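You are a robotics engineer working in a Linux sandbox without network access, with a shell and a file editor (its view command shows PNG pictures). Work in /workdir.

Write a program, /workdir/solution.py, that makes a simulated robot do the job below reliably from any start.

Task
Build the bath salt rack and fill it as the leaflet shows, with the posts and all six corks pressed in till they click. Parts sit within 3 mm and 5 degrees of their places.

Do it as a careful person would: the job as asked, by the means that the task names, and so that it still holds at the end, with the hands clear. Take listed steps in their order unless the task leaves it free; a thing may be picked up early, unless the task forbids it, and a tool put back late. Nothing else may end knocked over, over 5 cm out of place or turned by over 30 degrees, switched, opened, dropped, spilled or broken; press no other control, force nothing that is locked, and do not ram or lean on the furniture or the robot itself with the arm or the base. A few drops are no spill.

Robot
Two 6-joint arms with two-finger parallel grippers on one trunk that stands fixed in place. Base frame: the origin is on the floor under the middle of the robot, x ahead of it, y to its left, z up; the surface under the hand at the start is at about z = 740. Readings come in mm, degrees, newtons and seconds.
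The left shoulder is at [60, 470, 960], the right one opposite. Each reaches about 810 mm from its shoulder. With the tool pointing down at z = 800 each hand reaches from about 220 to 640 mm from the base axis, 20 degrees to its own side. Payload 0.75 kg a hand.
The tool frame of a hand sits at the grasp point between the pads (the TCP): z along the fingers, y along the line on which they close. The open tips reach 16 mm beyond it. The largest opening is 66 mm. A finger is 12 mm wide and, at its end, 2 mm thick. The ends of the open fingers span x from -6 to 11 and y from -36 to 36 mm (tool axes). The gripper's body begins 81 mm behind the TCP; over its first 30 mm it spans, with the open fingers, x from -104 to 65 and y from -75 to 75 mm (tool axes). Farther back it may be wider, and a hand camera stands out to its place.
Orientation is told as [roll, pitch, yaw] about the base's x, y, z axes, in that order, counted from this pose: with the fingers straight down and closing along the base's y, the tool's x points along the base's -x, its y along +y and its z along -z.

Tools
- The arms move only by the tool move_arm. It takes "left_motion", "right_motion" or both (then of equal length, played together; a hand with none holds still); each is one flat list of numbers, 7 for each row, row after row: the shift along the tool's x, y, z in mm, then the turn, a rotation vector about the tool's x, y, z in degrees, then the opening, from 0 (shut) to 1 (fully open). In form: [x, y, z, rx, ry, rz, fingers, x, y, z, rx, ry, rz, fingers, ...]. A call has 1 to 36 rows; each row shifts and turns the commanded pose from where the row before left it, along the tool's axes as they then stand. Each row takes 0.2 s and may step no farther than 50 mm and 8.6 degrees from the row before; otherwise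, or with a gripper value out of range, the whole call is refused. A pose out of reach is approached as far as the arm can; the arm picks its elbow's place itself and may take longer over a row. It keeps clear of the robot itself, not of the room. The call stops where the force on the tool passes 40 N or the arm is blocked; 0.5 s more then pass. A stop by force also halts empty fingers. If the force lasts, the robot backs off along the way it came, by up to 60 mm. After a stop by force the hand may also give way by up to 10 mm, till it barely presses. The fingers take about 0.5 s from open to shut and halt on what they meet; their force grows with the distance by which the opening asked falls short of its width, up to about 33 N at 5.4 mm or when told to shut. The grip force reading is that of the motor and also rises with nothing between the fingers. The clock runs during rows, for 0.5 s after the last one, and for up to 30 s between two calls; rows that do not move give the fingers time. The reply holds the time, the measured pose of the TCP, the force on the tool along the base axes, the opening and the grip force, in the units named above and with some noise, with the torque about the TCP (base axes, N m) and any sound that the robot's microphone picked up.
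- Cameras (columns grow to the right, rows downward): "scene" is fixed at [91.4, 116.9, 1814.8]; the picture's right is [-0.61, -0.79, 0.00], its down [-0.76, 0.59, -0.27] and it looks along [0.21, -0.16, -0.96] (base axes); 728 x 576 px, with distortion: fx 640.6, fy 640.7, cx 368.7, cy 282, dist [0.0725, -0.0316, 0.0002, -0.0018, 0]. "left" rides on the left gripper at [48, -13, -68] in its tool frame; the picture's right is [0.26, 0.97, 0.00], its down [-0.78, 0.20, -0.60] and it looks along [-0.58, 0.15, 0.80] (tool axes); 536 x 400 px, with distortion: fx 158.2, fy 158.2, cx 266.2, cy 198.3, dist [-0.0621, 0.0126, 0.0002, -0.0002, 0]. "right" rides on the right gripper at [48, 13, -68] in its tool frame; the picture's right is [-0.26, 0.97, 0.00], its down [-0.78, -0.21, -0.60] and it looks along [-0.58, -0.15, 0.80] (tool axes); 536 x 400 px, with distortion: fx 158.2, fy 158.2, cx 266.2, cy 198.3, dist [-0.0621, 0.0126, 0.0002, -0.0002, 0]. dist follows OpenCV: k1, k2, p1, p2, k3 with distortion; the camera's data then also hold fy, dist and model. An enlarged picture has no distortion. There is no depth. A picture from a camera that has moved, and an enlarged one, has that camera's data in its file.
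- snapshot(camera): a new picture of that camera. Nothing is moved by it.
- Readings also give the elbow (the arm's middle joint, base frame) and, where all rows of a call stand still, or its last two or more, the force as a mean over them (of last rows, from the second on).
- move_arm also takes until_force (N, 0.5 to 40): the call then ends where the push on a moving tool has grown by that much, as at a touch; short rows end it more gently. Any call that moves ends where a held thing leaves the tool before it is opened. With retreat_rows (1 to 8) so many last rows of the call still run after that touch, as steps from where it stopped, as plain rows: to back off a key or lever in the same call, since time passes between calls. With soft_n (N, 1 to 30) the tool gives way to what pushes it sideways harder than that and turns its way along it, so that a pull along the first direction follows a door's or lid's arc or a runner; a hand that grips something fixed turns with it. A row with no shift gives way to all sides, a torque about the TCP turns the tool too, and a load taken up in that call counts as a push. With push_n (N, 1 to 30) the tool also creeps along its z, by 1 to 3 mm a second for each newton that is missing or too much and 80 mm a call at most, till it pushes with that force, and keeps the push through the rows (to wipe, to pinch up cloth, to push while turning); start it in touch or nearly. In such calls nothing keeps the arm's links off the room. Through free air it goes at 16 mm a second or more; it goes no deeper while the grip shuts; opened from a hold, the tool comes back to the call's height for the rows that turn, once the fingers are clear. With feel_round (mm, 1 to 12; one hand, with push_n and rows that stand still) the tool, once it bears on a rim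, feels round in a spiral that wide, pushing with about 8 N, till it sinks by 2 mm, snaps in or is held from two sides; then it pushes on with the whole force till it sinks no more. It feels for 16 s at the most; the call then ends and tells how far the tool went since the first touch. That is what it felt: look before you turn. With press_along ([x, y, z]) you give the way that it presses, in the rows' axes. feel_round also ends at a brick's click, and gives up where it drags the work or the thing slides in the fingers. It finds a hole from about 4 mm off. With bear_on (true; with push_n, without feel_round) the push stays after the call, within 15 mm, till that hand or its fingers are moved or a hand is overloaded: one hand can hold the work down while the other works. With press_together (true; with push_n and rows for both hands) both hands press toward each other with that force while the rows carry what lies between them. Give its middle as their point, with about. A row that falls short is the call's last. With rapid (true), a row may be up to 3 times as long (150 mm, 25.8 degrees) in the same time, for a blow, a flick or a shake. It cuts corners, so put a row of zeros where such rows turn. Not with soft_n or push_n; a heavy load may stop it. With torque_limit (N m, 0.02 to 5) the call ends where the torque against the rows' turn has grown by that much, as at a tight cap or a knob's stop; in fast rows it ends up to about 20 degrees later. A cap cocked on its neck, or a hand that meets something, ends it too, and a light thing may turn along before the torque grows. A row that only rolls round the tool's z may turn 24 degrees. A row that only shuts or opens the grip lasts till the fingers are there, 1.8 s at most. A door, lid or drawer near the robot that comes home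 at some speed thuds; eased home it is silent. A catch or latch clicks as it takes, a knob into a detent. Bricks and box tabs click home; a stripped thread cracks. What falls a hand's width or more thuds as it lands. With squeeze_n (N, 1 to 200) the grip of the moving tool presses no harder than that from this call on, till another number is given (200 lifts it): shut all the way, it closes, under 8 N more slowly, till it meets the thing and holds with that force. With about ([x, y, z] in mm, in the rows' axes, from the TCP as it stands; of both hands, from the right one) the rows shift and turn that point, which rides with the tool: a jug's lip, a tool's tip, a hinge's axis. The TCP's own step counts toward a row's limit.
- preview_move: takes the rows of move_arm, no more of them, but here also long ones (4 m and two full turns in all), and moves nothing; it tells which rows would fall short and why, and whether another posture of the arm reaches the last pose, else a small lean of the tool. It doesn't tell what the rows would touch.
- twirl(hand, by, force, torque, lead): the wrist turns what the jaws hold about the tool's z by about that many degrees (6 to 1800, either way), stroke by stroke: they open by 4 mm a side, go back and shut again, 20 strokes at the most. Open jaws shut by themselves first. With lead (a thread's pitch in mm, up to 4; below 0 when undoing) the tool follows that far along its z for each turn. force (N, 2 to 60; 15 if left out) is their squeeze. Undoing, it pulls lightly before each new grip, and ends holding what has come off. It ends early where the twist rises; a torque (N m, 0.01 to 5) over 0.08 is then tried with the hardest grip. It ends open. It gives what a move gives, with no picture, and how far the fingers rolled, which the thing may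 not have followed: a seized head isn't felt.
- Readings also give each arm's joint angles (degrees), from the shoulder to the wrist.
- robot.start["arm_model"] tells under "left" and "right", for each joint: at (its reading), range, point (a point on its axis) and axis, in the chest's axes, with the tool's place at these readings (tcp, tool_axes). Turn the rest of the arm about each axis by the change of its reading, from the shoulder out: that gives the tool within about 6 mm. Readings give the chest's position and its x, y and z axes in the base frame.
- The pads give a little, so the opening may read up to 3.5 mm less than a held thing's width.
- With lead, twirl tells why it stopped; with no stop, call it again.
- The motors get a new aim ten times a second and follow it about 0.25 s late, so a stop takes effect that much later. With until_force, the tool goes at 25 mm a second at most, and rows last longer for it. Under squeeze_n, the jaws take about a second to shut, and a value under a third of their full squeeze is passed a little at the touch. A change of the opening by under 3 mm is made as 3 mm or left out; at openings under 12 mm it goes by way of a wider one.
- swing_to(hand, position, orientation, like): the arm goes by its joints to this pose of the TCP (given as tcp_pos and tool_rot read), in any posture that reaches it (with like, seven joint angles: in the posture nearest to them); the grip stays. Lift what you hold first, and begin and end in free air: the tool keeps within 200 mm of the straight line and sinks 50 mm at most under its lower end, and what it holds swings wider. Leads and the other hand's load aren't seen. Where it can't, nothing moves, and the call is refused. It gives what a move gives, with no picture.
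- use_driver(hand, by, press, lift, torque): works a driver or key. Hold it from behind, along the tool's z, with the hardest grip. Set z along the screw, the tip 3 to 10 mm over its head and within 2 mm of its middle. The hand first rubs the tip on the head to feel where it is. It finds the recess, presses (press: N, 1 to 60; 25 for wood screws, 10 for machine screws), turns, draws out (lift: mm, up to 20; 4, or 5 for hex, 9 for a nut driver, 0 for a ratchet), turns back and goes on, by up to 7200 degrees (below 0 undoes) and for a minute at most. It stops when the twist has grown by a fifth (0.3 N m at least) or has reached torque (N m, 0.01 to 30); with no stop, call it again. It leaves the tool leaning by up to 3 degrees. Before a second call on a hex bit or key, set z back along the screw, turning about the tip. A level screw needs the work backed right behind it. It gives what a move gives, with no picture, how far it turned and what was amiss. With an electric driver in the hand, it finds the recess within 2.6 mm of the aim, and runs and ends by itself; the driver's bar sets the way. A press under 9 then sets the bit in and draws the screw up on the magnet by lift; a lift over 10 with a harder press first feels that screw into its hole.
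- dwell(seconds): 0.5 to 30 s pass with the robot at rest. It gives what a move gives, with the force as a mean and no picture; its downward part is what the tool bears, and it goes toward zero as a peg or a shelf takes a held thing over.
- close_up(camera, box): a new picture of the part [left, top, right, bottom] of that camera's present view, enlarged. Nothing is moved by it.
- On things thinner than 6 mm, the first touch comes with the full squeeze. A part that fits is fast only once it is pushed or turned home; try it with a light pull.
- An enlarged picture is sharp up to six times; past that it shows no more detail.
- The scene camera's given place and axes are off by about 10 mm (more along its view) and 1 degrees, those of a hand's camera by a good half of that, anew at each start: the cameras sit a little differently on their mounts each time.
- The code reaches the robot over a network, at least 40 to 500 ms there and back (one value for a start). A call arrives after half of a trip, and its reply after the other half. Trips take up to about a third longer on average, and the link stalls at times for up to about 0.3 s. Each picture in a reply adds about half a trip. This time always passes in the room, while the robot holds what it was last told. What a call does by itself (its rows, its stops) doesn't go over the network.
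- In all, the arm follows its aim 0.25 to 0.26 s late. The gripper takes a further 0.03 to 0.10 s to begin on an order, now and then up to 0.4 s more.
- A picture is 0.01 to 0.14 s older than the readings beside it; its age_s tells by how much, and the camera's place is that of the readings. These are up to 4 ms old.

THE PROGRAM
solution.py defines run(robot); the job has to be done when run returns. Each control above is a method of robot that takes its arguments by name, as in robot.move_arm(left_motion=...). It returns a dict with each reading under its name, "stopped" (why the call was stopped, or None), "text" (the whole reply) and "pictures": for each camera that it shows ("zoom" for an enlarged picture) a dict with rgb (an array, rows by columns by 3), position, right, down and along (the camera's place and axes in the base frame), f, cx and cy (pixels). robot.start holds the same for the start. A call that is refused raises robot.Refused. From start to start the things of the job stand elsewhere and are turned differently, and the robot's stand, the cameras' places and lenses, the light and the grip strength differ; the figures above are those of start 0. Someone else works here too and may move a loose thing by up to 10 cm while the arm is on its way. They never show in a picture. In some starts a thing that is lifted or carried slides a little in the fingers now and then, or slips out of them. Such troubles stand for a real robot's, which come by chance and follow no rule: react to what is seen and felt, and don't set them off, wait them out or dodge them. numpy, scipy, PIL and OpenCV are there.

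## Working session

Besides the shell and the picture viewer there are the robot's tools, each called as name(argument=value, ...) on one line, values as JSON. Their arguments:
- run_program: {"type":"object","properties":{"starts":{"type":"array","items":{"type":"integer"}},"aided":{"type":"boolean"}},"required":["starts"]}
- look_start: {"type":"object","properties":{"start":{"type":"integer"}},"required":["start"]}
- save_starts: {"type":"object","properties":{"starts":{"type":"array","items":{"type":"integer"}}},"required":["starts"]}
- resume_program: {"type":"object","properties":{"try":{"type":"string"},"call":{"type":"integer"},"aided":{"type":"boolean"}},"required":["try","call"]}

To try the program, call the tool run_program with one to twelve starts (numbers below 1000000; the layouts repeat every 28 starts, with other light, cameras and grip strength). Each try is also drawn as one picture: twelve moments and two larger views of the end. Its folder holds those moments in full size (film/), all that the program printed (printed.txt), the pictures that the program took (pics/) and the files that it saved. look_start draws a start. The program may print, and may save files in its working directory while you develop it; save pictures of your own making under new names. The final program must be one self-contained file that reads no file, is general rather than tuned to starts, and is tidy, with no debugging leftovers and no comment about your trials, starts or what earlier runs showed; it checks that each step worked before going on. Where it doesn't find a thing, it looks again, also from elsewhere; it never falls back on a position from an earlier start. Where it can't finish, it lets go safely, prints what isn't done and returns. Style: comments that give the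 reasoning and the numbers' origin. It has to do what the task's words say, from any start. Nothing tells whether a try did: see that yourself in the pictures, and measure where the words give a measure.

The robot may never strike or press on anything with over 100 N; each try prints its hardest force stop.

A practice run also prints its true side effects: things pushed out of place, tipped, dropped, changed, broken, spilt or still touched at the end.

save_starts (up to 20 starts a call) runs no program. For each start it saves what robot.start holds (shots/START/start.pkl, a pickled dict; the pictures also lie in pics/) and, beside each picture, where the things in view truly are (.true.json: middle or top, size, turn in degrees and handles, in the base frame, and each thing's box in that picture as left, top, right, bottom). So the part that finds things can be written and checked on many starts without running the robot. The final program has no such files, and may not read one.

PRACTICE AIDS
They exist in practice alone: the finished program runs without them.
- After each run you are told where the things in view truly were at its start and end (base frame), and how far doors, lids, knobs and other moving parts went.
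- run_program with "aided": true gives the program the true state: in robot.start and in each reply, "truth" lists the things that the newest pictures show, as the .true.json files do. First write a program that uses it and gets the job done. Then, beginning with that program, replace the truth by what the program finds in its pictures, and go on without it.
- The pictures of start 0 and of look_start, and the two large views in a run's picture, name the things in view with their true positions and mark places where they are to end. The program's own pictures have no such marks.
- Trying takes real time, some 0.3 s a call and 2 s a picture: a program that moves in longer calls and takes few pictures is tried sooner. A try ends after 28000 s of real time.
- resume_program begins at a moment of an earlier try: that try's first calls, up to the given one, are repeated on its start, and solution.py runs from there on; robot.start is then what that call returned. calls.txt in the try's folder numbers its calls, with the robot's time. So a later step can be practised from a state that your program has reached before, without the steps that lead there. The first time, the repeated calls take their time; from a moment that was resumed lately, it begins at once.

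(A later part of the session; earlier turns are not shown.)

```bash
cd /workdir && cat src/40_kin.py src/45_gripper.py src/50_hand.py
```

```text
# ----------------------------------------------------------------------------------------------
# The arms: waist, shoulder and elbow, then a wrist whose three axes meet in one point.
# ----------------------------------------------------------------------------------------------
class Linkage:
    """Kinematics of an arm.  Both arms' angles count the same way here: right-handed about +z or +y."""
    CRANK = np.degrees(np.arctan2(60, 300))     # the elbow sits 60 mm ahead of the upper arm's 300 mm line

    def __init__(self, model, chest):
        points = np.array(model['point'])
        self.shoulder = points[1] + chest
        self.upper, self.fore = norm(points[3] - points[1]), norm(points[5] - points[3])
        self.hand = norm(np.array(model['tcp']) - points[5])
        self.limits = np.delete(np.array(model['range']), 2, axis=0)    # the third joint is a dummy

    def frames(self, q):
        """The tool's pose, and a point and an axis for each joint."""
        waist = turn(q[0] * Z)
        elbow = self.shoulder + waist @ turn((q[1] + self.CRANK) * Y) @ Z * self.upper
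        fore = waist @ turn((q[1] + q[2]) * Y)
        wrist = elbow + fore[:, 2] * self.fore
        rolled = fore @ turn(q[3] * Z)
        R = rolled @ turn(q[4] * Y) @ turn(q[5] * Z)
        return (pose(wrist + R[:, 2] * self.hand, R), np.array([self.shoulder] * 2 + [elbow] + [wrist] * 3),
                np.array([Z, waist[:, 1], waist[:, 1], fore[:, 2], rolled[:, 1], R[:, 2]]))

    def forward(self, q):
        return self.frames(q)[0]

    def jacobian(self, q, point=None):
        """Motion of the point (mm) and turn of the tool (radians) for each radian of each joint."""
        T, points, axes = self.frames(q)
        return np.r_[np.cross(axes, (T[:3, 3] if point is None else point) - points).T, axes.T]

    def stretch(self, T):
        return norm(T[:3, 3] - T[:3, 2] * self.hand - self.shoulder)

    def angles(self, T):
        """The joint angles for a tool pose, elbow up; beyond its reach the arm just points there."""
        wrist = T[:3, 3] - T[:3, 2] * self.hand - self.shoulder
        d = min(norm(wrist), self.upper + self.fore - 0.1)
        rise = np.degrees(np.arccos((self.upper ** 2 + d ** 2 - self.fore ** 2) / (2 * self.upper * d)))
        drop = np.degrees(np.arccos((self.fore ** 2 + d ** 2 - self.upper ** 2) / (2 * self.fore * d)))
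        lean = angle_between(Z, wrist)
        M = (turn(heading(wrist) * Z) @ turn((lean + drop) * Y)).T @ T[:3, :3]
        return np.array([heading(wrist), lean - rise - self.CRANK, rise + drop + self.CRANK,
                         heading(M[:, 2]), angle_between(Z, M[:, 2]), heading((-M[2, 0], M[2, 1]))])


def trunk_gap(points):
    """How far points are from the beam that bears the arms, and from their bases; sized by preview_move's answers."""
    beam = points[:, [0, 2]] - (156, 872)
    base = np.c_[np.hypot(points[:, 0] - 60, np.abs(points[:, 1]) - 470) - 85, points[:, 2] - 1020]
    return np.min([np.linalg.norm(np.maximum(g, 0), axis=1) + np.minimum(g.max(axis=1), 0) for g in (beam, base)], axis=0)


# The gripper in its tool frame.  The fingers were triangulated in the hand cameras' pictures; y counts
# from a finger's pad.  The other parts are boxes (x, y, z ranges) round what the scene camera shows.
FULL_OPENING = 66.0
TIP_Z, TIP_X = 16.3, (-2.2, 7.6)
PAD_X = sum(TIP_X) / 2
FINGER_PARTS = [
    [(x, y, TIP_Z) for x in TIP_X for y in (0, 2.1)] + [(x, y, -40) for x in (-23, 19) for y in (5, 26.5)],
    [(x, y, z) for x, z in ((19, -40), (26, -47), (26, -57), (17, -81), (-23, -40), (-27, -54), (-22, -81))
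     for y in (6, 27)]]
FINGER_EDGES = [((TIP_X[1], 0, TIP_Z), (TIP_X[0], 0, TIP_Z)), ((TIP_X[0], 0, TIP_Z), (-23.5, 6, -42.7)),
                ((TIP_X[1], 2.1, TIP_Z), (18.2, 24.6, -35.7))]
BODY_PARTS = [((-38, 30), (-75, 75), (-112, -81)),       # the fingers' slide
              ((-32, 32), (-32, 32), (-230, -112)),      # motor and wrist
              ((-106, -32), (-28, 28), (-160, -81))]     # the bracket opposite the camera
CAMERA_BOX = ((42, 68), (-12, 12), (-90, -62))           # y from the camera's own place


def finger_points(points, width, side):
    points = np.array(points, float)
    points[..., 1] = side * (points[..., 1] + width / 2)
    return points


def finger_outline(width):
    """The fingers' edges that stand out against the background, as a thing that can be fitted."""
    shape = Shape()
    for side in (1, -1):
        for a, b in finger_points(FINGER_EDGES, width, side):
            shape.line(a, b, X - Z, X - Z)
    return Thing('fingers', np.eye(4), shape=shape)


def finger_mask(picture, tool, width, margin):
    """1 for the pixels whose rays meet a finger that is grown by the margin."""
    step = 4
    columns, rows = [np.arange(step / 2 - 0.5, n, step) for n in picture.size]
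    rays = picture.rays(np.stack(np.meshgrid(columns, rows), axis=-1)) @ tool[:3, :3]
    eye, mask = apply(inverse(tool), picture.eye), np.zeros(len(rays), bool)
    for side in (1, -1):
        for part in FINGER_PARTS:
            planes = ConvexHull(finger_points(part, width, side)).equations
            closing = rays @ planes[:, :3].T
            t = (margin - planes[:, 3] - planes[:, :3] @ eye) / np.where(closing == 0, 1e-9, closing)
            enter, leave = np.where(closing < 0, t, 0).max(axis=1), np.where(closing >= 0, t, np.inf).min(axis=1)
            mask |= np.maximum(enter, 0) < leave
    return cv2.resize(mask.reshape(len(rows), -1).astype(np.float32), tuple(picture.size))


def finger_cloud():
    """Points on the outside of a finger, closer together toward its tip."""
    points = []
    for z in (TIP_Z, 13, 9, 5, 0, -6, -13, -21, -30, -40):
        s = (TIP_Z - z) / (TIP_Z + 40)
        low, high = np.array([TIP_X[0], 0]) + s * np.array([-21, 5]), np.array([TIP_X[1], 2.1]) + s * np.array([11.5, 24.4])
        points += [(x, y, z) for x in np.linspace(low[0], high[0], 3) for y in (low[1], high[1])]
    return np.r_[points, lattice(((-27, 26), (6, 27), (-81, -50)), 18)]


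FINGER_CLOUD = finger_cloud()


class Trouble(Exception):
    """A step did not work out; whoever catches this looks again and tries anew."""


class Lost(Trouble):
    def __init__(self, thing):
        super().__init__(f'the {thing.name} is not where it was')
        self.thing = thing


class Stuck(Trouble):
    """The load has to be put down and taken anew."""


class Hand:
    """One arm with its gripper and camera.  Poses are true ones: the readings, put right by the errors."""
    STIFFNESS = np.radians([43, 265, 227, 10.4, 37, 10.4]) * 1000   # N mm a degree: this arm type's servo gains
    PACE = np.array([6, 6, 7, 14, 10, 14])                          # most degrees a row, in free air
    MOST_STRETCH = 597.0                                            # shoulder to wrist; straight at 606

    def __init__(self, robot, side):
        self.robot, self.side = robot, side
        self.sign = 1 if side == 'left' else -1
        self.link = Linkage(robot.start['arm_model'][side], np.array(robot.start['chest position']))
        self.errors = np.zeros(18)              # of the joints' zeros, of the shoulder's pose, and what is left
        self.trim = np.zeros(6)                 # how far each joint has lately had to be aimed off
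        self.held, self.grip = None, None       # a thing, and its pose in the tool frame
        self.span = 0.0                         # its width there
        self.origin, self.target = None, None   # the seats that it came from and that it is going to
        self.heard = ''
        self._read(robot.start)
        self.command, self.opening = self.reading.copy(), FULL_OPENING
        self.lens = Picture(robot.start['pictures'][side])
        self.mount = self.given_mount = inverse(self.reading) @ self.lens.T
        self.mount_match = 0.6                  # a fit of the camera's place has to beat this
        self.body = np.concatenate([lattice(part, 16) for part in BODY_PARTS]
                                   + [lattice(CAMERA_BOX, 13) + self.mount[1, 3] * Y])

    # ---- where the hand is

    def _read(self, reply):
        roll, pitch, yaw = reply[self.side + '_tool_rot']
        self.width = reply[self.side + '_gripper_width']
        self.force = np.array(reply[self.side + '_ft_force'])
        self.update(pose(reply[self.side + '_tcp_pos'], turn(yaw * Z) @ turn(pitch * Y) @ turn(roll * X) @ FINGERS_DOWN))

    def update(self, reading=None):
        self.reading = self.reading if reading is None else reading
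        self.base = nudged(pose(self.link.shoulder), self.errors[6:12]) @ pose(-self.link.shoulder)
        self.q = self.link.angles(self.reading)
        self.T = self.pose_at(self.q)
        if self.held:
            self.held.T = self.T @ self.grip

    def pose_at(self, q):
        return nudged(self.base @ self.link.forward(q + self.errors[:6]), self.errors[12:])

    def _as_built(self, T):
        return inverse(self.base) @ nudged(T, -self.errors[12:])

    def angles(self, T):
        return self.link.angles(self._as_built(T)) - self.errors[:6]

    def sensitivity(self):
        """How the tool shifts and turns with each of the errors."""
        J, base = self.link.jacobian(self.q), np.eye(6)
        base[:3, 3:] = np.radians(np.cross(np.eye(3), self.T[:3, 3] - self.link.shoulder)).T
        return np.c_[np.r_[np.radians(J[:3]), J[3:]], base, np.eye(6)]

    def spare_reach(self, T):
        return self.MOST_STRETCH - self.link.stretch(self._as_built(T))

    def drawn_in(self, T):
        """T, moved toward the shoulder if it is out of reach."""
        wrist = apply(T, -self.link.hand * Z)
        return shifted(T, unit(wrist - self.link.shoulder) * min(0, self.spare_reach(T) - 4))

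    def awkwardness(self, T):
        """0 for an easy posture; infinite out of reach, near a joint's end, or with the wrist straight."""
        spare = self.spare_reach(T)
        if not 0 < spare < 370:
            return np.inf
        q = self.angles(T)
        leeway = np.minimum(q - self.link.limits[:, 0], self.link.limits[:, 1] - q)
        if np.any(leeway < (10, 4, 10, 10, 10, 10)) or q[4] < 16:
            return np.inf
        # A nearly straight arm is hard to aim in height.
        return (max(0, 12 - spare) / 8 + max(0, 40 - spare) / 45 + max(0, 10 - leeway[1]) / 6
                + max(0, 35 - q[4]) / 10 + max(0, abs(q[3]) - 45) / 60 + max(0, abs(q[5]) - 100) / 100)

    # ---- moving

    def _play(self, commands):
        """Sends commanded poses, one a row, and raises Trouble if the arm stops early."""
        rows, last = [], self.command
        for T in commands:
            step = inverse(last) @ T
            shift, spin = step[:3, 3], turn_of(step)
            n = int(max(norm(shift) / 48, norm(spin) / 8.3)) + 1
            rows += [[*(turn(-spin * i / n) @ shift / n), *(spin / n), self.opening / FULL_OPENING] for i in range(n)]
            last = T
        self.command, sent = last, self.command
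        for first in range(0, len(rows), 36):
            flat = [float(v) for row in rows[first:first + 36] for v in row]
            try:
                reply = self.robot.move_arm(**{self.side + '_motion': flat})
            except self.robot.Refused as refusal:
                self.command = sent
                raise Trouble(f'the {self.side} arm refused: {refusal}')
            for row in rows[first:first + 36]:
                sent = sent @ pose(row[:3], turn(row[3:6]))
            self._read(reply)
            self.heard += ' '.join(line for line in reply['text'].splitlines() if line.startswith('heard'))
            if reply['stopped'] or 'commanded pose is now' in reply['text']:
                self.command = self.reading.copy()
                raise Trouble(f"the {self.side} arm stopped: {reply['stopped'] or 'a row fell short'}")
            if 'out of reach' in reply['text']:
                self._anchor(reply)
                raise Trouble(f'the {self.side} arm fell short')

    def _anchor(self, reply):
        """After a row has fallen short nothing tells where the command stands, so it is set to the reading."""
        self.command = self.reading.copy()
        try:
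            self._read(self.robot.swing_to(hand=self.side, position=reply[self.side + '_tcp_pos'],
                                           orientation=reply[self.side + '_tool_rot'], like=reply[self.side + '_joint angles']))
        except self.robot.Refused:
            self.command = self.link.forward(self.q + self.sag(self.q))

    # The next two were measured by coming to a dozen postures from both sides.  Only the shoulder's
    # figures change much: they grow with the lever of the gripper's weight.

    def _lever(self, q):
        return norm((apply(self.link.forward(q), -110 * Z) - self.link.shoulder)[:2])

    def friction(self, q):
        """The degrees by which each joint trails its aim."""
        return np.array([0.12, 0.05 + 0.0015 * self._lever(q), 0.35, 0.2, 0.2, 0.15])

    def sag(self, q):
        """The degrees by which each joint must be aimed off to come to rest at q."""
        return np.array([0, 0.95 - 0.0029 * self._lever(q), -0.15, 0.4, -0.15, -0.2]) + self.trim

    def give(self, q, point, force):
        """The degrees by which each joint must be aimed off to bear with a force (N) at a point of the tool.

        Aiming the tool straight on instead would push sideways too, since the arm is softer some ways.
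        """
        return self.link.jacobian(q, apply(self.link.forward(q), point))[:3].T @ force / self.STIFFNESS

    def aim(self, aims):
        """Plays joint aims, one set a row, with the sag on top."""
        self._play([self.link.forward(q + self.sag(q)) for q in aims])

    def _leads(self, path):
        """For each row, what friction takes from each joint, going by the way that it last moved."""
        last, way, leads = self.q, np.zeros(6), []
        for q in path:
            moves = np.abs(q - last) > 0.08
            way, last = np.where(moves, np.sign(q - last), way), np.where(moves, q, last)
            leads.append(way * self.friction(q))
        return np.array(leads)

    def run(self, path, free=True):
        """Follows joint angles, one set a row.  In free air the miss at the end goes into the trim."""
        aims = list(path + self._leads(path))
        # At the end the lead is taken back, so that nothing creeps while a picture is taken.
        self.aim(aims + [aims[-1]] * 2 + [path[-1]])
        if free:
            self.trim += 0.4 * np.clip(path[-1] - self.q, -1, 1)

    def line(self, start, end, speed):
        """The joint angles of a straight way, at that many mm a second."""
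        step = difference(end, start)
        n = int(max(norm(step[:3]), 3 * norm(step[3:])) / (0.2 * speed)) + 1
        return [self.angles(nudged(start, step * (i + 1) / n)) for i in range(n)]

    def swing(self, start, end):
        """The joint angles of a way that is straight for the joints, and eased at both ends."""
        a, b = self.angles(start), self.angles(end)
        n = int(np.max(np.abs(b - a) / self.PACE) * np.pi / 2) + 2
        return [a + (b - a) * (1 - np.cos(np.pi * (i + 1) / n)) / 2 for i in range(n)]

    def glide(self, T, speed=50.0, free=True):
        self.run(self.line(self.T, T, speed), free)

    def tremble(self, q):
        """Stays at q with a dying tremor that breaks the joints' friction, so that none sticks short."""
        self.aim([q + size * self.friction(q) for size in np.linspace(2.0, 0.8, 8) * (-1) ** np.arange(8)] + [q])

    def settle(self, T, points, within=1.5):
        """Goes to T and corrects until the points (tool frame) are that near their aims."""
        trim = self.trim.copy()
        if norm(difference(T, self.T)[:3]) > 4:
            self.glide(T)
        q, held_up = self.angles(T), 0
        for i in range(5):
            miss = apply(T, points) - apply(self.T, points)
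            trace('    settle', miss.ravel(), difference(T, self.T)[3:], self.trim)
            if np.linalg.norm(miss * (1, 1, 0.7), axis=-1).max() < within:
                return
            # In free air the hand stops up to a centimetre too high now and then, but not time after time.
            high = -np.min(miss[..., 2])
            held_up = (held_up + high) * (high > 3.5)
            if i and held_up > 24:
                self.trim = trim
                self.relax()
                raise Trouble(f'the {self.side} hand rests on something')
            self.tremble(q)
            self.trim += 0.5 * np.clip(q - self.q, -1, 1)
        trace('    settle', (apply(T, points) - apply(self.T, points)).ravel(), 'gave up')

    def stroke(self, poses, point, forces):
        """Goes through poses, one a row, while a point of the tool bears with a force (N) for each."""
        path = [self.angles(T) for T in poses]
        self.aim([q + lead + self.give(q, point, force) for q, lead, force in zip(path, self._leads(path), forces)])

    def bear(self, T, point, force):
        """Stays at T and lets the push of a point of the tool grow to that force (N), straight down."""
        q = self.angles(T)
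        give = self.give(q, point, -force * Z)
        now = self.link.angles(self.command) - self.sag(q)
        goal = q + give + np.clip(give, -self.friction(q), self.friction(q))
        self.aim([now + (goal - now) * share for share in (0.35, 0.7, 1, 1)])

    def relax(self):
        """Takes the load off the joints where they stand."""
        self.aim([self.q] * 2)

    def rise(self, by, speed=50.0):
        self.glide(self.drawn_in(shifted(self.T, by * Z)), speed, free=False)

    def open_to(self, opening):
        self.opening = float(np.clip(opening, 0, FULL_OPENING))
        self._play([self.command] * 3)

    # ---- looking

    def picture(self, around=None):
        """A new picture; enlarged, if points are given, so that it just holds them."""
        if around is None:
            data = self.robot.snapshot(camera=self.side)['pictures'][self.side]
        else:
            self.lens.T, size = self.T @ self.mount, self.lens.size
            pixels = np.clip(self.lens.project(around), 0, size)
            low, high = pixels.min(axis=0), pixels.max(axis=0)
            half = size / 2 * np.clip(np.max((high - low + 12) / size), 1 / 5, 0.6)
            middle = np.clip((low + high) / 2, half, size - half)
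            box = [int(v) for v in np.r_[middle - half, middle + half]]
            data = self.robot.close_up(camera=self.side, box=box)['pictures']['zoom']
        picture = Picture(data)
        self.update(picture.T @ inverse(self.given_mount))
        picture.T = self.T @ self.mount
        picture.blind = finger_mask(picture, self.T, self.width, 1.5)
        return picture

    def calibrate_camera(self):
        """The camera may sit 2 cm off its given place, most along its view.  The open fingers tell where it is."""
        tips = np.concatenate([finger_points([(0, 0, 24), (16, 14, -20), (-18, 0, -25)], self.width, s) for s in (1, -1)])
        pictures = [self.picture(), self.picture(apply(self.T, tips))]
        for picture in pictures:
            picture.T, picture.blind = self.given_mount, 0 * picture.blind
        spread = np.kron(np.eye(2), self.given_mount[:3, :3]) * [5, 5, 10, 0.35, 0.35, 0.35]
        # The fingers' inner edges make a false fit that reaches 0.8, so the search is run many times.
        fit = max((Fit(pictures, [finger_outline(self.width)], [], self.given_mount[:3, 3], spread) for _ in range(16)),
                  key=lambda fit: fit.match)
        trace('mount', self.side, fit.match, fit.spread @ fit.state)
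        if fit.match > self.mount_match:
            self.mount, self.mount_match = inverse(fit.move) @ self.given_mount, fit.match
        return self.mount_match > 0.83
```

```bash
cd /workdir && cat src/60_world.py
```

```text
# ----------------------------------------------------------------------------------------------
# What is known of the table.
# ----------------------------------------------------------------------------------------------
class World:
    """The things, and one Kalman filter for the arms' errors and the places of the three big things.

    The big things lie flat on the table, so every sight of one also tells the camera's tilt and height.
    """
    # The task gives a hand's error as some millimetres and 2 to 6 degrees.  Fits from many postures put
    # the degrees in the wrist's zeros and the millimetres in the shoulder's place, and leave about 1 mm.
    ARM_DOUBT = np.array([0.5, 0.4, 0.4, 2.2, 2.2, 2.2] + [7, 7, 3, 0.2, 0.2, 0] + [1.0, 1.0, 1.0, 0.25, 0.25, 0.2])

    def __init__(self, robot):
        self.hands = [Hand(robot, 'left'), Hand(robot, 'right')]
        self.left, self.right = self.hands
        self.things = []
        self.edge = None                        # the table's front edge, as a pose on the cork board
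        self.bare = np.zeros(GRID.shape[:2], bool)      # where the table behind the boards was seen bare
        self.elbow_room = None                  # for each cell, how far off a stranger may then stand
        self.covariance = np.diag(np.r_[self.ARM_DOUBT, self.ARM_DOUBT, np.zeros(9)] ** 2)
        self.last_look = {hand: hand.reading for hand in self.hands}

    def all(self, kind):
        return [thing for thing in self.things if thing.kind == kind]

    def the(self, kind):
        return next(iter(self.all(kind)), None)

    def family(self, base):
        return [thing for thing in self.things if thing is base or thing.on is base]

    def besides(self, things):
        return [thing for thing in self.things if thing not in things]

    def _slots(self, owner):
        if owner in self.hands:
            return 18 * self.hands.index(owner) + np.arange(18)
        return 36 + 3 * ON_TABLE.index(owner.kind) + np.arange(3)

    def put(self, base, T):
        move = T @ inverse(base.T)
        for thing in self.family(base):
            thing.T = move @ thing.T

    def unsettle(self, base, mm, degrees):
        """Notes that a big thing may have been shifted and turned by about so much."""
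        slots = self._slots(base)
        self.covariance[slots, slots] += np.array([mm, mm, degrees]) ** 2

    def _forget_posture(self, hand):
        """The last six errors hold only near the posture in which they were seen."""
        travel = difference(hand.reading, self.last_look[hand])
        self.last_look[hand] = hand.reading
        keep, slots = np.exp(-0.02 - norm(travel[:3]) / 300 - norm(travel[3:]) / 60), self._slots(hand)[12:]
        self.covariance[slots] *= keep
        self.covariance[:, slots] *= keep
        self.covariance[slots, slots] += (1 - keep ** 2) * self.ARM_DOUBT[12:] ** 2
        return (keep - 1) * hand.errors[12:]

    def _sight(self, hand, base):
        """How a big thing shifts and turns in the hand's view, about the tool, with each of the errors."""
        A = np.zeros((6, len(self.covariance)))
        A[:, self._slots(hand)] = -hand.sensitivity()
        A[:, self._slots(base)] = np.c_[np.eye(6)[:, :2], np.r_[np.radians(np.cross(Z, (hand.T - base.T)[:3, 3])), Z]]
        return A

    def spotted(self, hand, base, T):
        """Puts a big thing where a search by colour saw it, which is good to 7 mm and 3 degrees in the hand's view."""
        self.put(base, T)
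        slots = self._slots(base)
        self.covariance[slots], self.covariance[:, slots] = 0, 0
        self.unsettle(base, 60, 12)
        ray = base.T[:3, 3] - hand.T[:3, 3]
        across = np.cross(unit(ray), [X, Y])
        H = np.r_[np.c_[across, np.radians(np.cross(ray, across))], [np.r_[0 * Z, Z]]] @ self._sight(hand, base)
        HP = H @ self.covariance
        self.covariance -= HP.T @ np.linalg.solve(HP @ H.T + np.diag([7.0, 7.0, 3.0]) ** 2, HP)

    def locate(self, hand, pictures, base, least=0.5):
        """Fits a big thing, with all that sits on it, and shares the surprise between it and the arm."""
        self._correct(hand, pictures, np.r_[np.zeros(12), self._forget_posture(hand)])
        seen_from, pivot, A = hand.T, hand.T[:3, 3], self._sight(hand, base)
        family, before, best, covariance = self.family(base), base.T, None, self.covariance
        # If it isn't where it was left, it was pushed: the arm's errors don't jump.
        for mm, degrees in ((0, 0), (2.5, 1), (7, 3)):
            wider = covariance.copy()
            wider[self._slots(base), self._slots(base)] += np.array([mm, mm, degrees]) ** 2
            fit = Fit(pictures, family, self.besides(family), pivot, np.linalg.cholesky(A @ wider @ A.T))
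            self.put(base, before)
            if fit.count > 30 and fit.match > (best.match + 0.04 if best else least):
                best, self.covariance = fit, wider
            if best and best.match > 0.72:
                break
        if best and base.kind == 'foot' and (pictures[0].whole or norm(best.spread[:2]) > 5):
            best = self._against_neighbours(best, base)
        trace('  locate', hand.side, base.name, round((best or fit).match, 2), int(fit.count), best and best.spread @ best.state, best and np.linalg.norm(best.spread, axis=1))
        if best is None:
            show(pictures[-1], family, self.besides(family), 'lost')
            return False
        S = A @ self.covariance @ A.T
        gain = self.covariance @ A.T @ np.linalg.inv(S)
        change = gain @ best.spread @ best.state
        self.covariance += gain @ (best.doubt - S) @ gain.T
        for big in self.things:
            if big.kind in ON_TABLE:
                dx, dy, dyaw = change[self._slots(big)]
                self.put(big, flat_pose(big.T[0, 3] + dx, big.T[1, 3] + dy, heading(big.T[:, 0]) + dyaw))
        for each in self.hands:
            self._correct(each, pictures if each is hand else [], change[self._slots(each)])
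        # The filter is linear; what it leaves over is taken up here, so that the camera sees the thing as fitted.
        exact = base.T @ inverse(best.move @ before) @ seen_from
        self._correct(hand, pictures, np.r_[np.zeros(12), difference(exact, hand.T)])
        show(pictures[-1], family, self.besides(family), base.kind)
        return True

    def _against_neighbours(self, fit, foot):
        """The rack's holes repeat, so a fit may be one off.  Returns the right one, or None if that is too far."""
        before = foot.T
        for way in (PITCH, -PITCH):
            start = shifted(fit.move, way * before[:3, 1])
            self.put(foot, start @ before)
            rival = Fit(fit.pictures, fit.things, fit.others, fit.pivot, fit.spread)
            self.put(foot, before)
            trace('    rival', fit.match, rival.match, rival.count)
            # With the rack's ends out of view, a wrong fit can have the larger share of fewer edges.
            explains_more = rival.match * rival.count > fit.match * fit.count
            if rival.count > 30 and rival.match > fit.match + (0.03 if explains_more else 0.15):
                rival.move = rival.move @ start
                rival.state = np.linalg.solve(fit.spread, difference(rival.move @ pose(fit.pivot), pose(fit.pivot)))
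                return rival if norm(rival.state) < 5 else None
        return fit

    def look(self, hand, base, points, wide=False):
        """Takes an enlarged picture of some points and measures a big thing by it, or else by a whole one."""
        pictures = [hand.picture(points)]
        if wide or not self.locate(hand, pictures, base):
            pictures.insert(0, hand.picture())
            if not self.locate(hand, pictures, base):
                raise Lost(base)
        return pictures

    def in_view(self, hand, T, base):
        """How many of a big thing's edge points the camera would see past the load, with the tool at T."""
        lens = hand.lens
        lens.T = T @ hand.mount
        lens.blind = finger_mask(lens, T, hand.width, 1.5)
        return Edges(lens, self.family(base), [Thing(hand.held.kind, T @ hand.grip)]).weight.sum()

    @staticmethod
    def _correct(hand, pictures, change):
        before = hand.T
        hand.errors += change
        hand.update()
        for picture in pictures:
            picture.T = hand.T @ inverse(before) @ picture.T

    def refine(self, pictures, thing, spread, pivot=None, axes=None, starts=(), least=0.45):
        """Fits one small thing; spread is along the axes, by default its own.  A poor fit leaves it where it was.

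        starts: steps along those axes from which it is tried as well.  A long thing looks much the
        same when it is slid along itself, so a fit that lies far off counts only if it is clearly better.
        """
        before, best = thing.T, (-1.0, None, None)
        axes = np.kron(np.eye(2), thing.T[:3, :3] if axes is None else axes)
        pivot = thing.middle if pivot is None else pivot
        for i, step in enumerate([np.zeros(6)] * 3 + list(starts)):
            thing.T = nudged(pose(pivot), axes @ step) @ pose(-pivot) @ before
            fit = Fit(pictures, [thing], self.besides([thing]), pivot, axes * spread, search=i > 0)
            far = min(1, norm(step / spread + fit.state) ** 2 / 9)
            best = max(best, (fit.match * (fit.count > 12) - 0.07 * far, thing.T, fit), key=lambda trial: trial[0])
            if i and best[0] > 0.78:
                break
        thing.T = best[1]
        trace('  refine', thing.name, round(best[2].match, 2), int(best[2].count), axes.T @ difference(thing.T @ inverse(before) @ pose(pivot), pose(pivot)), np.sqrt(np.diag(best[2].doubt)))
        show(pictures[-1], [thing], self.besides([thing]), thing.kind)
        thing.T = best[1] if best[0] > least else before
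        return best[0] > least

    # ---- room to move

    def on_table(self, points):
        """How far points lie within the table's front edge."""
        return apply(inverse(self.the('cork board').T @ self.edge), points)[..., 0]

    def room_behind(self, points):
        """How far points are from the strangers behind the boards, which are kept clear of as a whole.

        The leaflet starts 2 cm behind the boards and leans back by 30 degrees; beside it, past the
        cork board, stand things up to 16 cm high, a hand's width back.
        """
        board = self.the('cork board')
        if board is None or board.T[2, 3] < 0:
            return points[:, 2] - TABLE_Z - 165
        x = points[:, 0] - board.T[0, 3] - 100
        y, z = points[:, 1] - board.T[1, 3], points[:, 2] - TABLE_Z
        room = np.minimum(np.maximum(0.87 * (15 - x) + 0.5 * z, 75 - y), np.maximum(60 - x, z - 165))
        if self.elbow_room is None:
            return room
        cells = np.clip(np.rint((points - GRID[0, 0])[:, :2] / CELL).astype(int), 0, np.array(self.bare.shape) - 1)
        return np.maximum(room, self.elbow_room[cells[:, 0], cells[:, 1]])

    def note_bare(self, bare):
        self.bare, self.elbow_room = self.bare | bare, None
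        free = self.bare | (self.room_behind(GRID.reshape(-1, 3) + TABLE_Z * Z) > 0).reshape(bare.shape)
        self.elbow_room = np.where(free, CELL * cv2.distanceTransform(free.astype(np.uint8), cv2.DIST_L2, 5) - 8, -np.inf)

    def clearance(self, hand, T, width, skip=(), load=False):
        """The least gap between the gripper at T (with its load, if asked) and anything else, up to 40 mm."""
        parts = [finger_points(FINGER_CLOUD, width, side) for side in (1, -1)]
        if load and hand.held:
            parts.append(apply(hand.grip, hand.held.shape.fixed[::4, 0]))
        points = apply(T, np.concatenate(parts + [hand.body]))
        gaps = np.min([points[:, 2] - TABLE_Z, self.room_behind(points), trunk_gap(points)], axis=0)
        for thing in self.things:
            if thing is not hand.held and thing not in skip:
                near = np.sum((points - thing.middle) ** 2, axis=1) < (thing.shape.radius + 45) ** 2
                if near.any():
                    gaps[near] = np.minimum(gaps[near], thing.shape.distance(apply(inverse(thing.T), points[near])))
        gaps[-len(hand.body):] -= 6                 # the body is known less well than the fingers
        return min(40.0, float(gaps.min()))

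    def travel(self, hand, T):
        """Goes to T by the lowest way that keeps 25 mm clear, or as clear as its ends are."""
        start, width = hand.T, max(hand.width, hand.opening)
        ends = [self.clearance(hand, end, width, load=True) for end in (start, T)]
        best = None
        for up, down in sorted(((a, b) for a in (0, 40, 80, 130, 190) for b in (0, 40, 80, 130, 190)), key=sum):
            high = [hand.drawn_in(shifted(end, rise * Z)) if rise else end for end, rise in ((start, up), (T, down))]
            legs = [hand.line(start, high[0], 120) if up else [], hand.swing(*high),
                    hand.line(high[1], T, 120) if down else []]
            path, short = sum(legs, []), 0.0
            if min(q[4] for q in path) < min(10, hand.q[4] - 2) or np.abs(np.diff([hand.q] + path, axis=0)).max() > 30:
                continue
            for q in path:
                at = hand.pose_at(q)
                # The faster the arm, the more it cuts corners; near the ends it is slow.
                need = min([25.0] + [gap - 1 + 0.25 * norm(at[:2, 3] - end[:2, 3]) for gap, end in zip(ends, (start, T))])
                short = max(short, need - self.clearance(hand, at, width, load=True))
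                if best and short >= best[0]:
                    break
            if best is None or short < best[0]:
                best = short, path, up, down
            if short <= 0:
                break
        if best is None or best[0] > 12:
            raise Trouble(f'the {hand.side} arm has no free way')
        trace(' travel', hand.side, T[:3, 3], best[0], best[2:], len(best[1]), hand.angles(T),
              hand.held and max(angle_between((hand.pose_at(q) @ hand.grip)[:3, 2], Z) for q in best[1]))
        hand.run(best[1])
```

```bash
cd /workdir && cat src/65_survey.py
```

```text
# ----------------------------------------------------------------------------------------------
# Finding things.
# ----------------------------------------------------------------------------------------------
def around(thing, margin):
    """The corners of a box round a thing, for framing it."""
    points = apply(thing.T, thing.shape.fixed[:, 0])
    return lattice(np.c_[points.min(axis=0) - margin, points.max(axis=0) + margin], 1e3)


def stock_of(board):
    """What a board holds in places of its own.  Each is checked before it is taken."""
    if board.kind == 'tube board':
        return [Thing('tube', board.T @ pose((x, y, PLATE)), board) for x, y in TUBE_HOLES]
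    if board.kind == 'cork board':
        return ([Thing('post', board.T @ pose((x, y, CORK_STRIP_TOP - POST_LOW)), board) for x, y in POST_HOLES]
                + [Thing('rail', board.T @ pose(RAIL_ON_BOARD), board)])
    return []


class Scout:
    # Points to look at, within the arms' reach: for a board (mirrored for the right one) and for the foot.
    LOOKOUTS = {'tube board': [(420, 280), (480, 160), (380, 380), (520, 300)],
                'cork board': [(420, -280), (480, -160), (380, -380), (520, -300)],
                'foot': [(440, -60), (440, 60), (380, -120), (380, 120), (500, -120), (500, 120)]}
    # Views for loose corks: a point on the cork board, and the tool's azimuth and tilt.
    CORK_VIEWS = [((-50, 20), 0, 15), ((-30, 110), 40, 20), ((70, 0), 0, 0), ((-40, -150), -20, 10),
                  ((-40, 260), 40, 15), ((60, 200), 40, 10), ((-60, 380), 50, 25), ((-20, -300), -20, 10),
                  ((170, 0), 0, 10), ((170, -150), 0, 10)]

    def __init__(self, world):
        self.world = world
        self.wood = np.array([0.2, 0.35, 5.2])  # the boards' tint and log brightness, till the right camera has seen them

    def park(self, hand):
        """Takes a hand out of the other's way, in front of its own shoulder.  A load stays upright."""
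        T = tool_pose((260, hand.sign * 500, 1040), 0, 0)
        if hand.held:
            R = turn(-heading(hand.T[:, 2] - 0.2 * hand.T[:, 0]) * Z) @ hand.T[:3, :3]
            T = pose(T[:3, 3] + (60 + hand.link.hand * R[0, 2]) * X, R)
        if norm(difference(T, hand.T)[:3]) > 40:
            self.world.travel(hand, T)

    def make_way(self, hand):
        self.park(self.world.hands[hand is self.world.left])

    def face(self, hand, point, distance, azimuth=0, tilt=10):
        """Takes an empty hand's camera to that distance from a point, which it then sees beside the fingers.

        They leave the view free from 16 degrees behind the tool's axis to 28 degrees ahead of it.
        """
        options = []
        for a in azimuth + np.arange(-40, 41, 20):
            for t in range(0, 55, 5):
                eye = point - distance * tool_pose(point, a, t + 6)[:3, 2]
                T = tool_pose(eye, a, t) @ pose(-hand.mount[:3, 3])
                options.append((hand.awkwardness(T) + abs(a - azimuth) / 40 + abs(t - tilt) / 15, T))
        for cost, T in sorted(options, key=lambda option: option[0]):
            if cost < np.inf and not hand.held and self.world.clearance(hand, T, FULL_OPENING) > 25:
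                self.make_way(hand)
                hand.opening = FULL_OPENING
                self.world.travel(hand, T)
                return True
        return False

    # ---- the big things

    def prepare(self):
        """Raises both hands clear of the table, and measures their cameras' places."""
        for hand in self.world.hands:
            hand.run(hand.swing(hand.T, tool_pose((300, hand.sign * 300, 1120), 0, 15)))
        for hand in self.world.hands:
            for tilt in (0, 25, 10):
                if hand.calibrate_camera():
                    break
                hand.run(hand.swing(hand.T, tool_pose((300, hand.sign * (300 + 4 * tilt), 1100), 0, tilt)))

    def find_big(self, kind):
        """Searches for a board or the foot from one lookout after another, and measures it from close by."""
        world, base = self.world, self.world.the(kind)
        if base is None:
            base = Thing(kind, pose(-1000 * Z))
            world.things += [base] + stock_of(base)
        for x, y in self.LOOKOUTS[kind]:
            hand, side = world.left if y > 0 else world.right, np.sign(y) * (kind != 'foot')
            if not self.face(hand, np.array([x, y, TABLE_Z]), 450, 0, 15):
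                continue
            picture = hand.picture()
            others = [thing for thing in world.things if thing.kind in ON_TABLE and thing is not base]
            score, T = spot_slab(picture, kind, range(-40, 41, 4) if side else range(-90, 90, 4), others, side)
            trace('spot', kind, float(score), T[:2, 3], heading(T[:, 0]))
            if score < 0.35:
                continue
            world.spotted(hand, base, T @ pose(R=turn(180 * Z * (T[:3, 0] @ base.T[:3, 0] < 0))))
            if world.locate(hand, [picture], base, 0.45) and self.face(hand, base.middle, 330):
                picture = hand.picture(around(base, 15))
                if world.locate(hand, [picture], base, 0.55) and (side or self._turn_label(picture, base)):
                    return picture
        raise Trouble(f'the {kind} is not to be found')

    def compare_arms(self):
        """Lets both hands see the foot, which ties what the one has measured to the other's."""
        foot = self.world.the('foot')
        for hand in self.world.hands:
            if self.face(hand, foot.middle, 330, -30 * hand.sign):
                if not self.world.locate(hand, [hand.picture(around(foot, 40))], foot):
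                    raise Lost(foot)

    def _turn_label(self, picture, foot):
        """Turns the bare foot's frame round if its white label lies at +x.  Its wood is 0.7 more tinted."""
        if self.world.family(foot) != [foot]:
            return True
        tints = []
        for x in (-26, 26):
            pixels = picture.project(apply(foot.T, [(x, y, FOOT_SIZE[2]) for y in range(-36, 37, 2)]))
            seen = picture.shows(pixels)
            tints.append(np.median(picture.sample(picture.tint, pixels)[seen].sum(axis=1)) if seen.sum() > 12 else np.nan)
        if tints[0] > tints[1]:
            foot.T = foot.T @ pose(R=turn(180 * Z))
        return abs(tints[0] - tints[1]) > 0.3

    def name_tubes(self, picture):
        """Gives each tube its salt's name, looking from right above those that this picture doesn't show."""
        world, tubes = self.world, self.world.all('tube')
        hues = [salt_hue(picture, tube, world.things) for tube in tubes]
        for i, tube in list(enumerate(tubes)) * 2:
            if hues[i] is None and self.face(world.left, tube.at(0, 0, TUBE_LENGTH), 220, -20, 5):
                picture = world.left.picture(around(tube.on, 15))
                if world.locate(world.left, [picture], tube.on):
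                    hues = [salt_hue(picture, t, world.things) if hue is None else hue for t, hue in zip(tubes, hues)]
        if None in hues:
            raise Trouble('the colours of the salts are not seen')
        misses = np.abs(wrap(np.subtract.outer(hues, list(HUES.values()))))
        trace('hues', np.array(hues))
        for i, k in zip(*linear_sum_assignment(misses ** 2)):
            tubes[i].name = list(HUES)[k] + ' tube'

    def find_edge(self):
        world, board = self.world, self.world.the('cork board')
        for x, y in ((-120, 200), (-160, 100), (-200, 0), (-260, 0)):
            if self.face(world.right, board.at(x, y, 0), 330, 0, 5):
                picture = world.right.picture()
                edge = front_edge(picture) if world.locate(world.right, [picture], board) else None
                if edge is not None:
                    world.edge = inverse(board.T) @ edge
                    return
        raise Trouble("the table's edge is not to be found")

    # ---- corks

    def loose_corks(self):
        """Those on the table count as sitting on the cork board too, since they are measured from it."""
        return [cork for cork in self.world.all('cork') if cork.on is self.world.the('cork board')]

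    def _add_view(self, views, point, distance, azimuth, tilt, reach):
        """Goes to look at a point on the cork board, and adds what a picture of so many mm round it says."""
        world, hand, board = self.world, self.world.right, self.world.the('cork board')
        if self.face(hand, board.at(*point), distance, azimuth, tilt):
            try:
                picture = world.look(hand, board, board.at(*point) + lattice([(-reach, reach)] * 2 + [(0, 0)], 1e3))[-1]
                views.append(Clues(picture, world.things, self.wood))
                self.wood = views[-1].wood
            except Lost:
                pass
        for view in views:
            view.follow(board)

    def find_corks(self):
        """Forgets the loose corks and searches for them anew, view by view, until all six are known."""
        world, board, views, mistaken = self.world, self.world.the('cork board'), [], []
        world.things = world.besides(self.loose_corks())
        for (x, y), azimuth, tilt in self.CORK_VIEWS:
            self._add_view(views, (x, y, 10), 330, azimuth, tilt, 170)
            tried = []
            while len(views) > 1 and len(world.all('cork')) < 6 and len(tried) < 16:
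                # Only the last views search among the strangers behind the board.
                blobs = [(size, near) for view in views for size, near in view.blobs()
                         if size > 2.5 and all(norm(near - old) > 9 for old in tried + mistaken) and near[2] < TABLE_Z + 70
                         and world.on_table(near) > -8 and (world.room_behind(near[None])[0] > 5 or x > 100)]
                if not blobs:
                    break
                tried.append(max(blobs, key=lambda blob: blob[0])[1])
                merit, cork = identify_cork(views, world.things, tried[-1])
                if merit < 1.0 or world.on_table(cork.middle) < -3:
                    continue
                trace('CORK', merit, cork.middle, angle_between(cork.axis, Z), heading(cork.axis))
                behind = world.room_behind(cork.middle[None])[0] < 40
                cork.on, cork.sure = board, merit > 1.7 and cork.axis[2] > 0.995 and not behind
                world.things.append(cork)
                if (merit < 1.5 or behind) and not self.examine(cork):
                    mistaken.append(tried[-1])
                for view in views:
                    view.follow(board)
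                    view.explain(world.all('cork'))
            if len(world.all('cork')) == 6:
                break
        for view in views: show(view.picture, world.all('cork'), world.besides(world.all('cork')), 'corks')

    def examine(self, cork):
        """Makes sure from close by how a cork lies.  If it isn't there, it is forgotten."""
        world, board = self.world, self.world.the('cork board')
        if world.room_behind(cork.middle[None])[0] < 40:
            self.look_behind(cork)
        near, views = apply(inverse(board.T), cork.middle), []
        world.things.remove(cork)
        for azimuth, distance in ((-25, 190), (35, 190), (0, 260), (20, 300)):
            if len(views) < 2:
                self._add_view(views, near, distance, azimuth, 15, 75)
        record('examine', self, views, board.at(*near))
        merit, found = identify_cork(views, world.things, board.at(*near)) if views else (0, None)
        trace('EXAMINED', merit, found and (found.middle, angle_between(found.axis, Z), heading(found.axis)))
        if merit > 1.0:
            cork.T, cork.sure = found.T, True
            world.things.append(cork)
            show(views[-1].picture, [cork], world.besides([cork]), 'examined')
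        return merit > 1.0

    def look_behind(self, cork):
        """Maps the bare table round a cork that lies near the strangers, so that the hand may go there."""
        world, hand = self.world, self.world.right
        if self.face(hand, cork.middle, 330, 0, 0):
            picture = hand.picture()
            if world.locate(hand, [picture], cork.on):
                bare = (from_above(picture, TABLE_Z)[1] > 0.9) | (np.linalg.norm((GRID - cork.middle)[..., :2], axis=-1) < 28)
                world.note_bare(bare)
                show(picture, [cork], [], 'behind')

    def free_spot(self):
        """A point on the cork board's far side from the rack, with nothing but table 5 cm round it."""
        world, hand, board = self.world, self.world.right, self.world.the('cork board')
        for tilt in (5, 20):
            if self.face(hand, board.at(-30, -200, 0), 300, 0, tilt):
                picture = hand.picture()
                if world.locate(hand, [picture], board):
                    table = from_above(picture, TABLE_Z)[1]
                    for x, y in ((x, y) for y in (-200, -270, -340) for x in (-70, 0, 70)):
                        spot = board.at(x, y, 0)
                        if np.mean(table[np.linalg.norm((GRID - spot)[..., :2], axis=-1) < 50]) > 0.97:
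                            return np.array([x, y, 0.0])
        raise Trouble('there is no free spot on the table')
```

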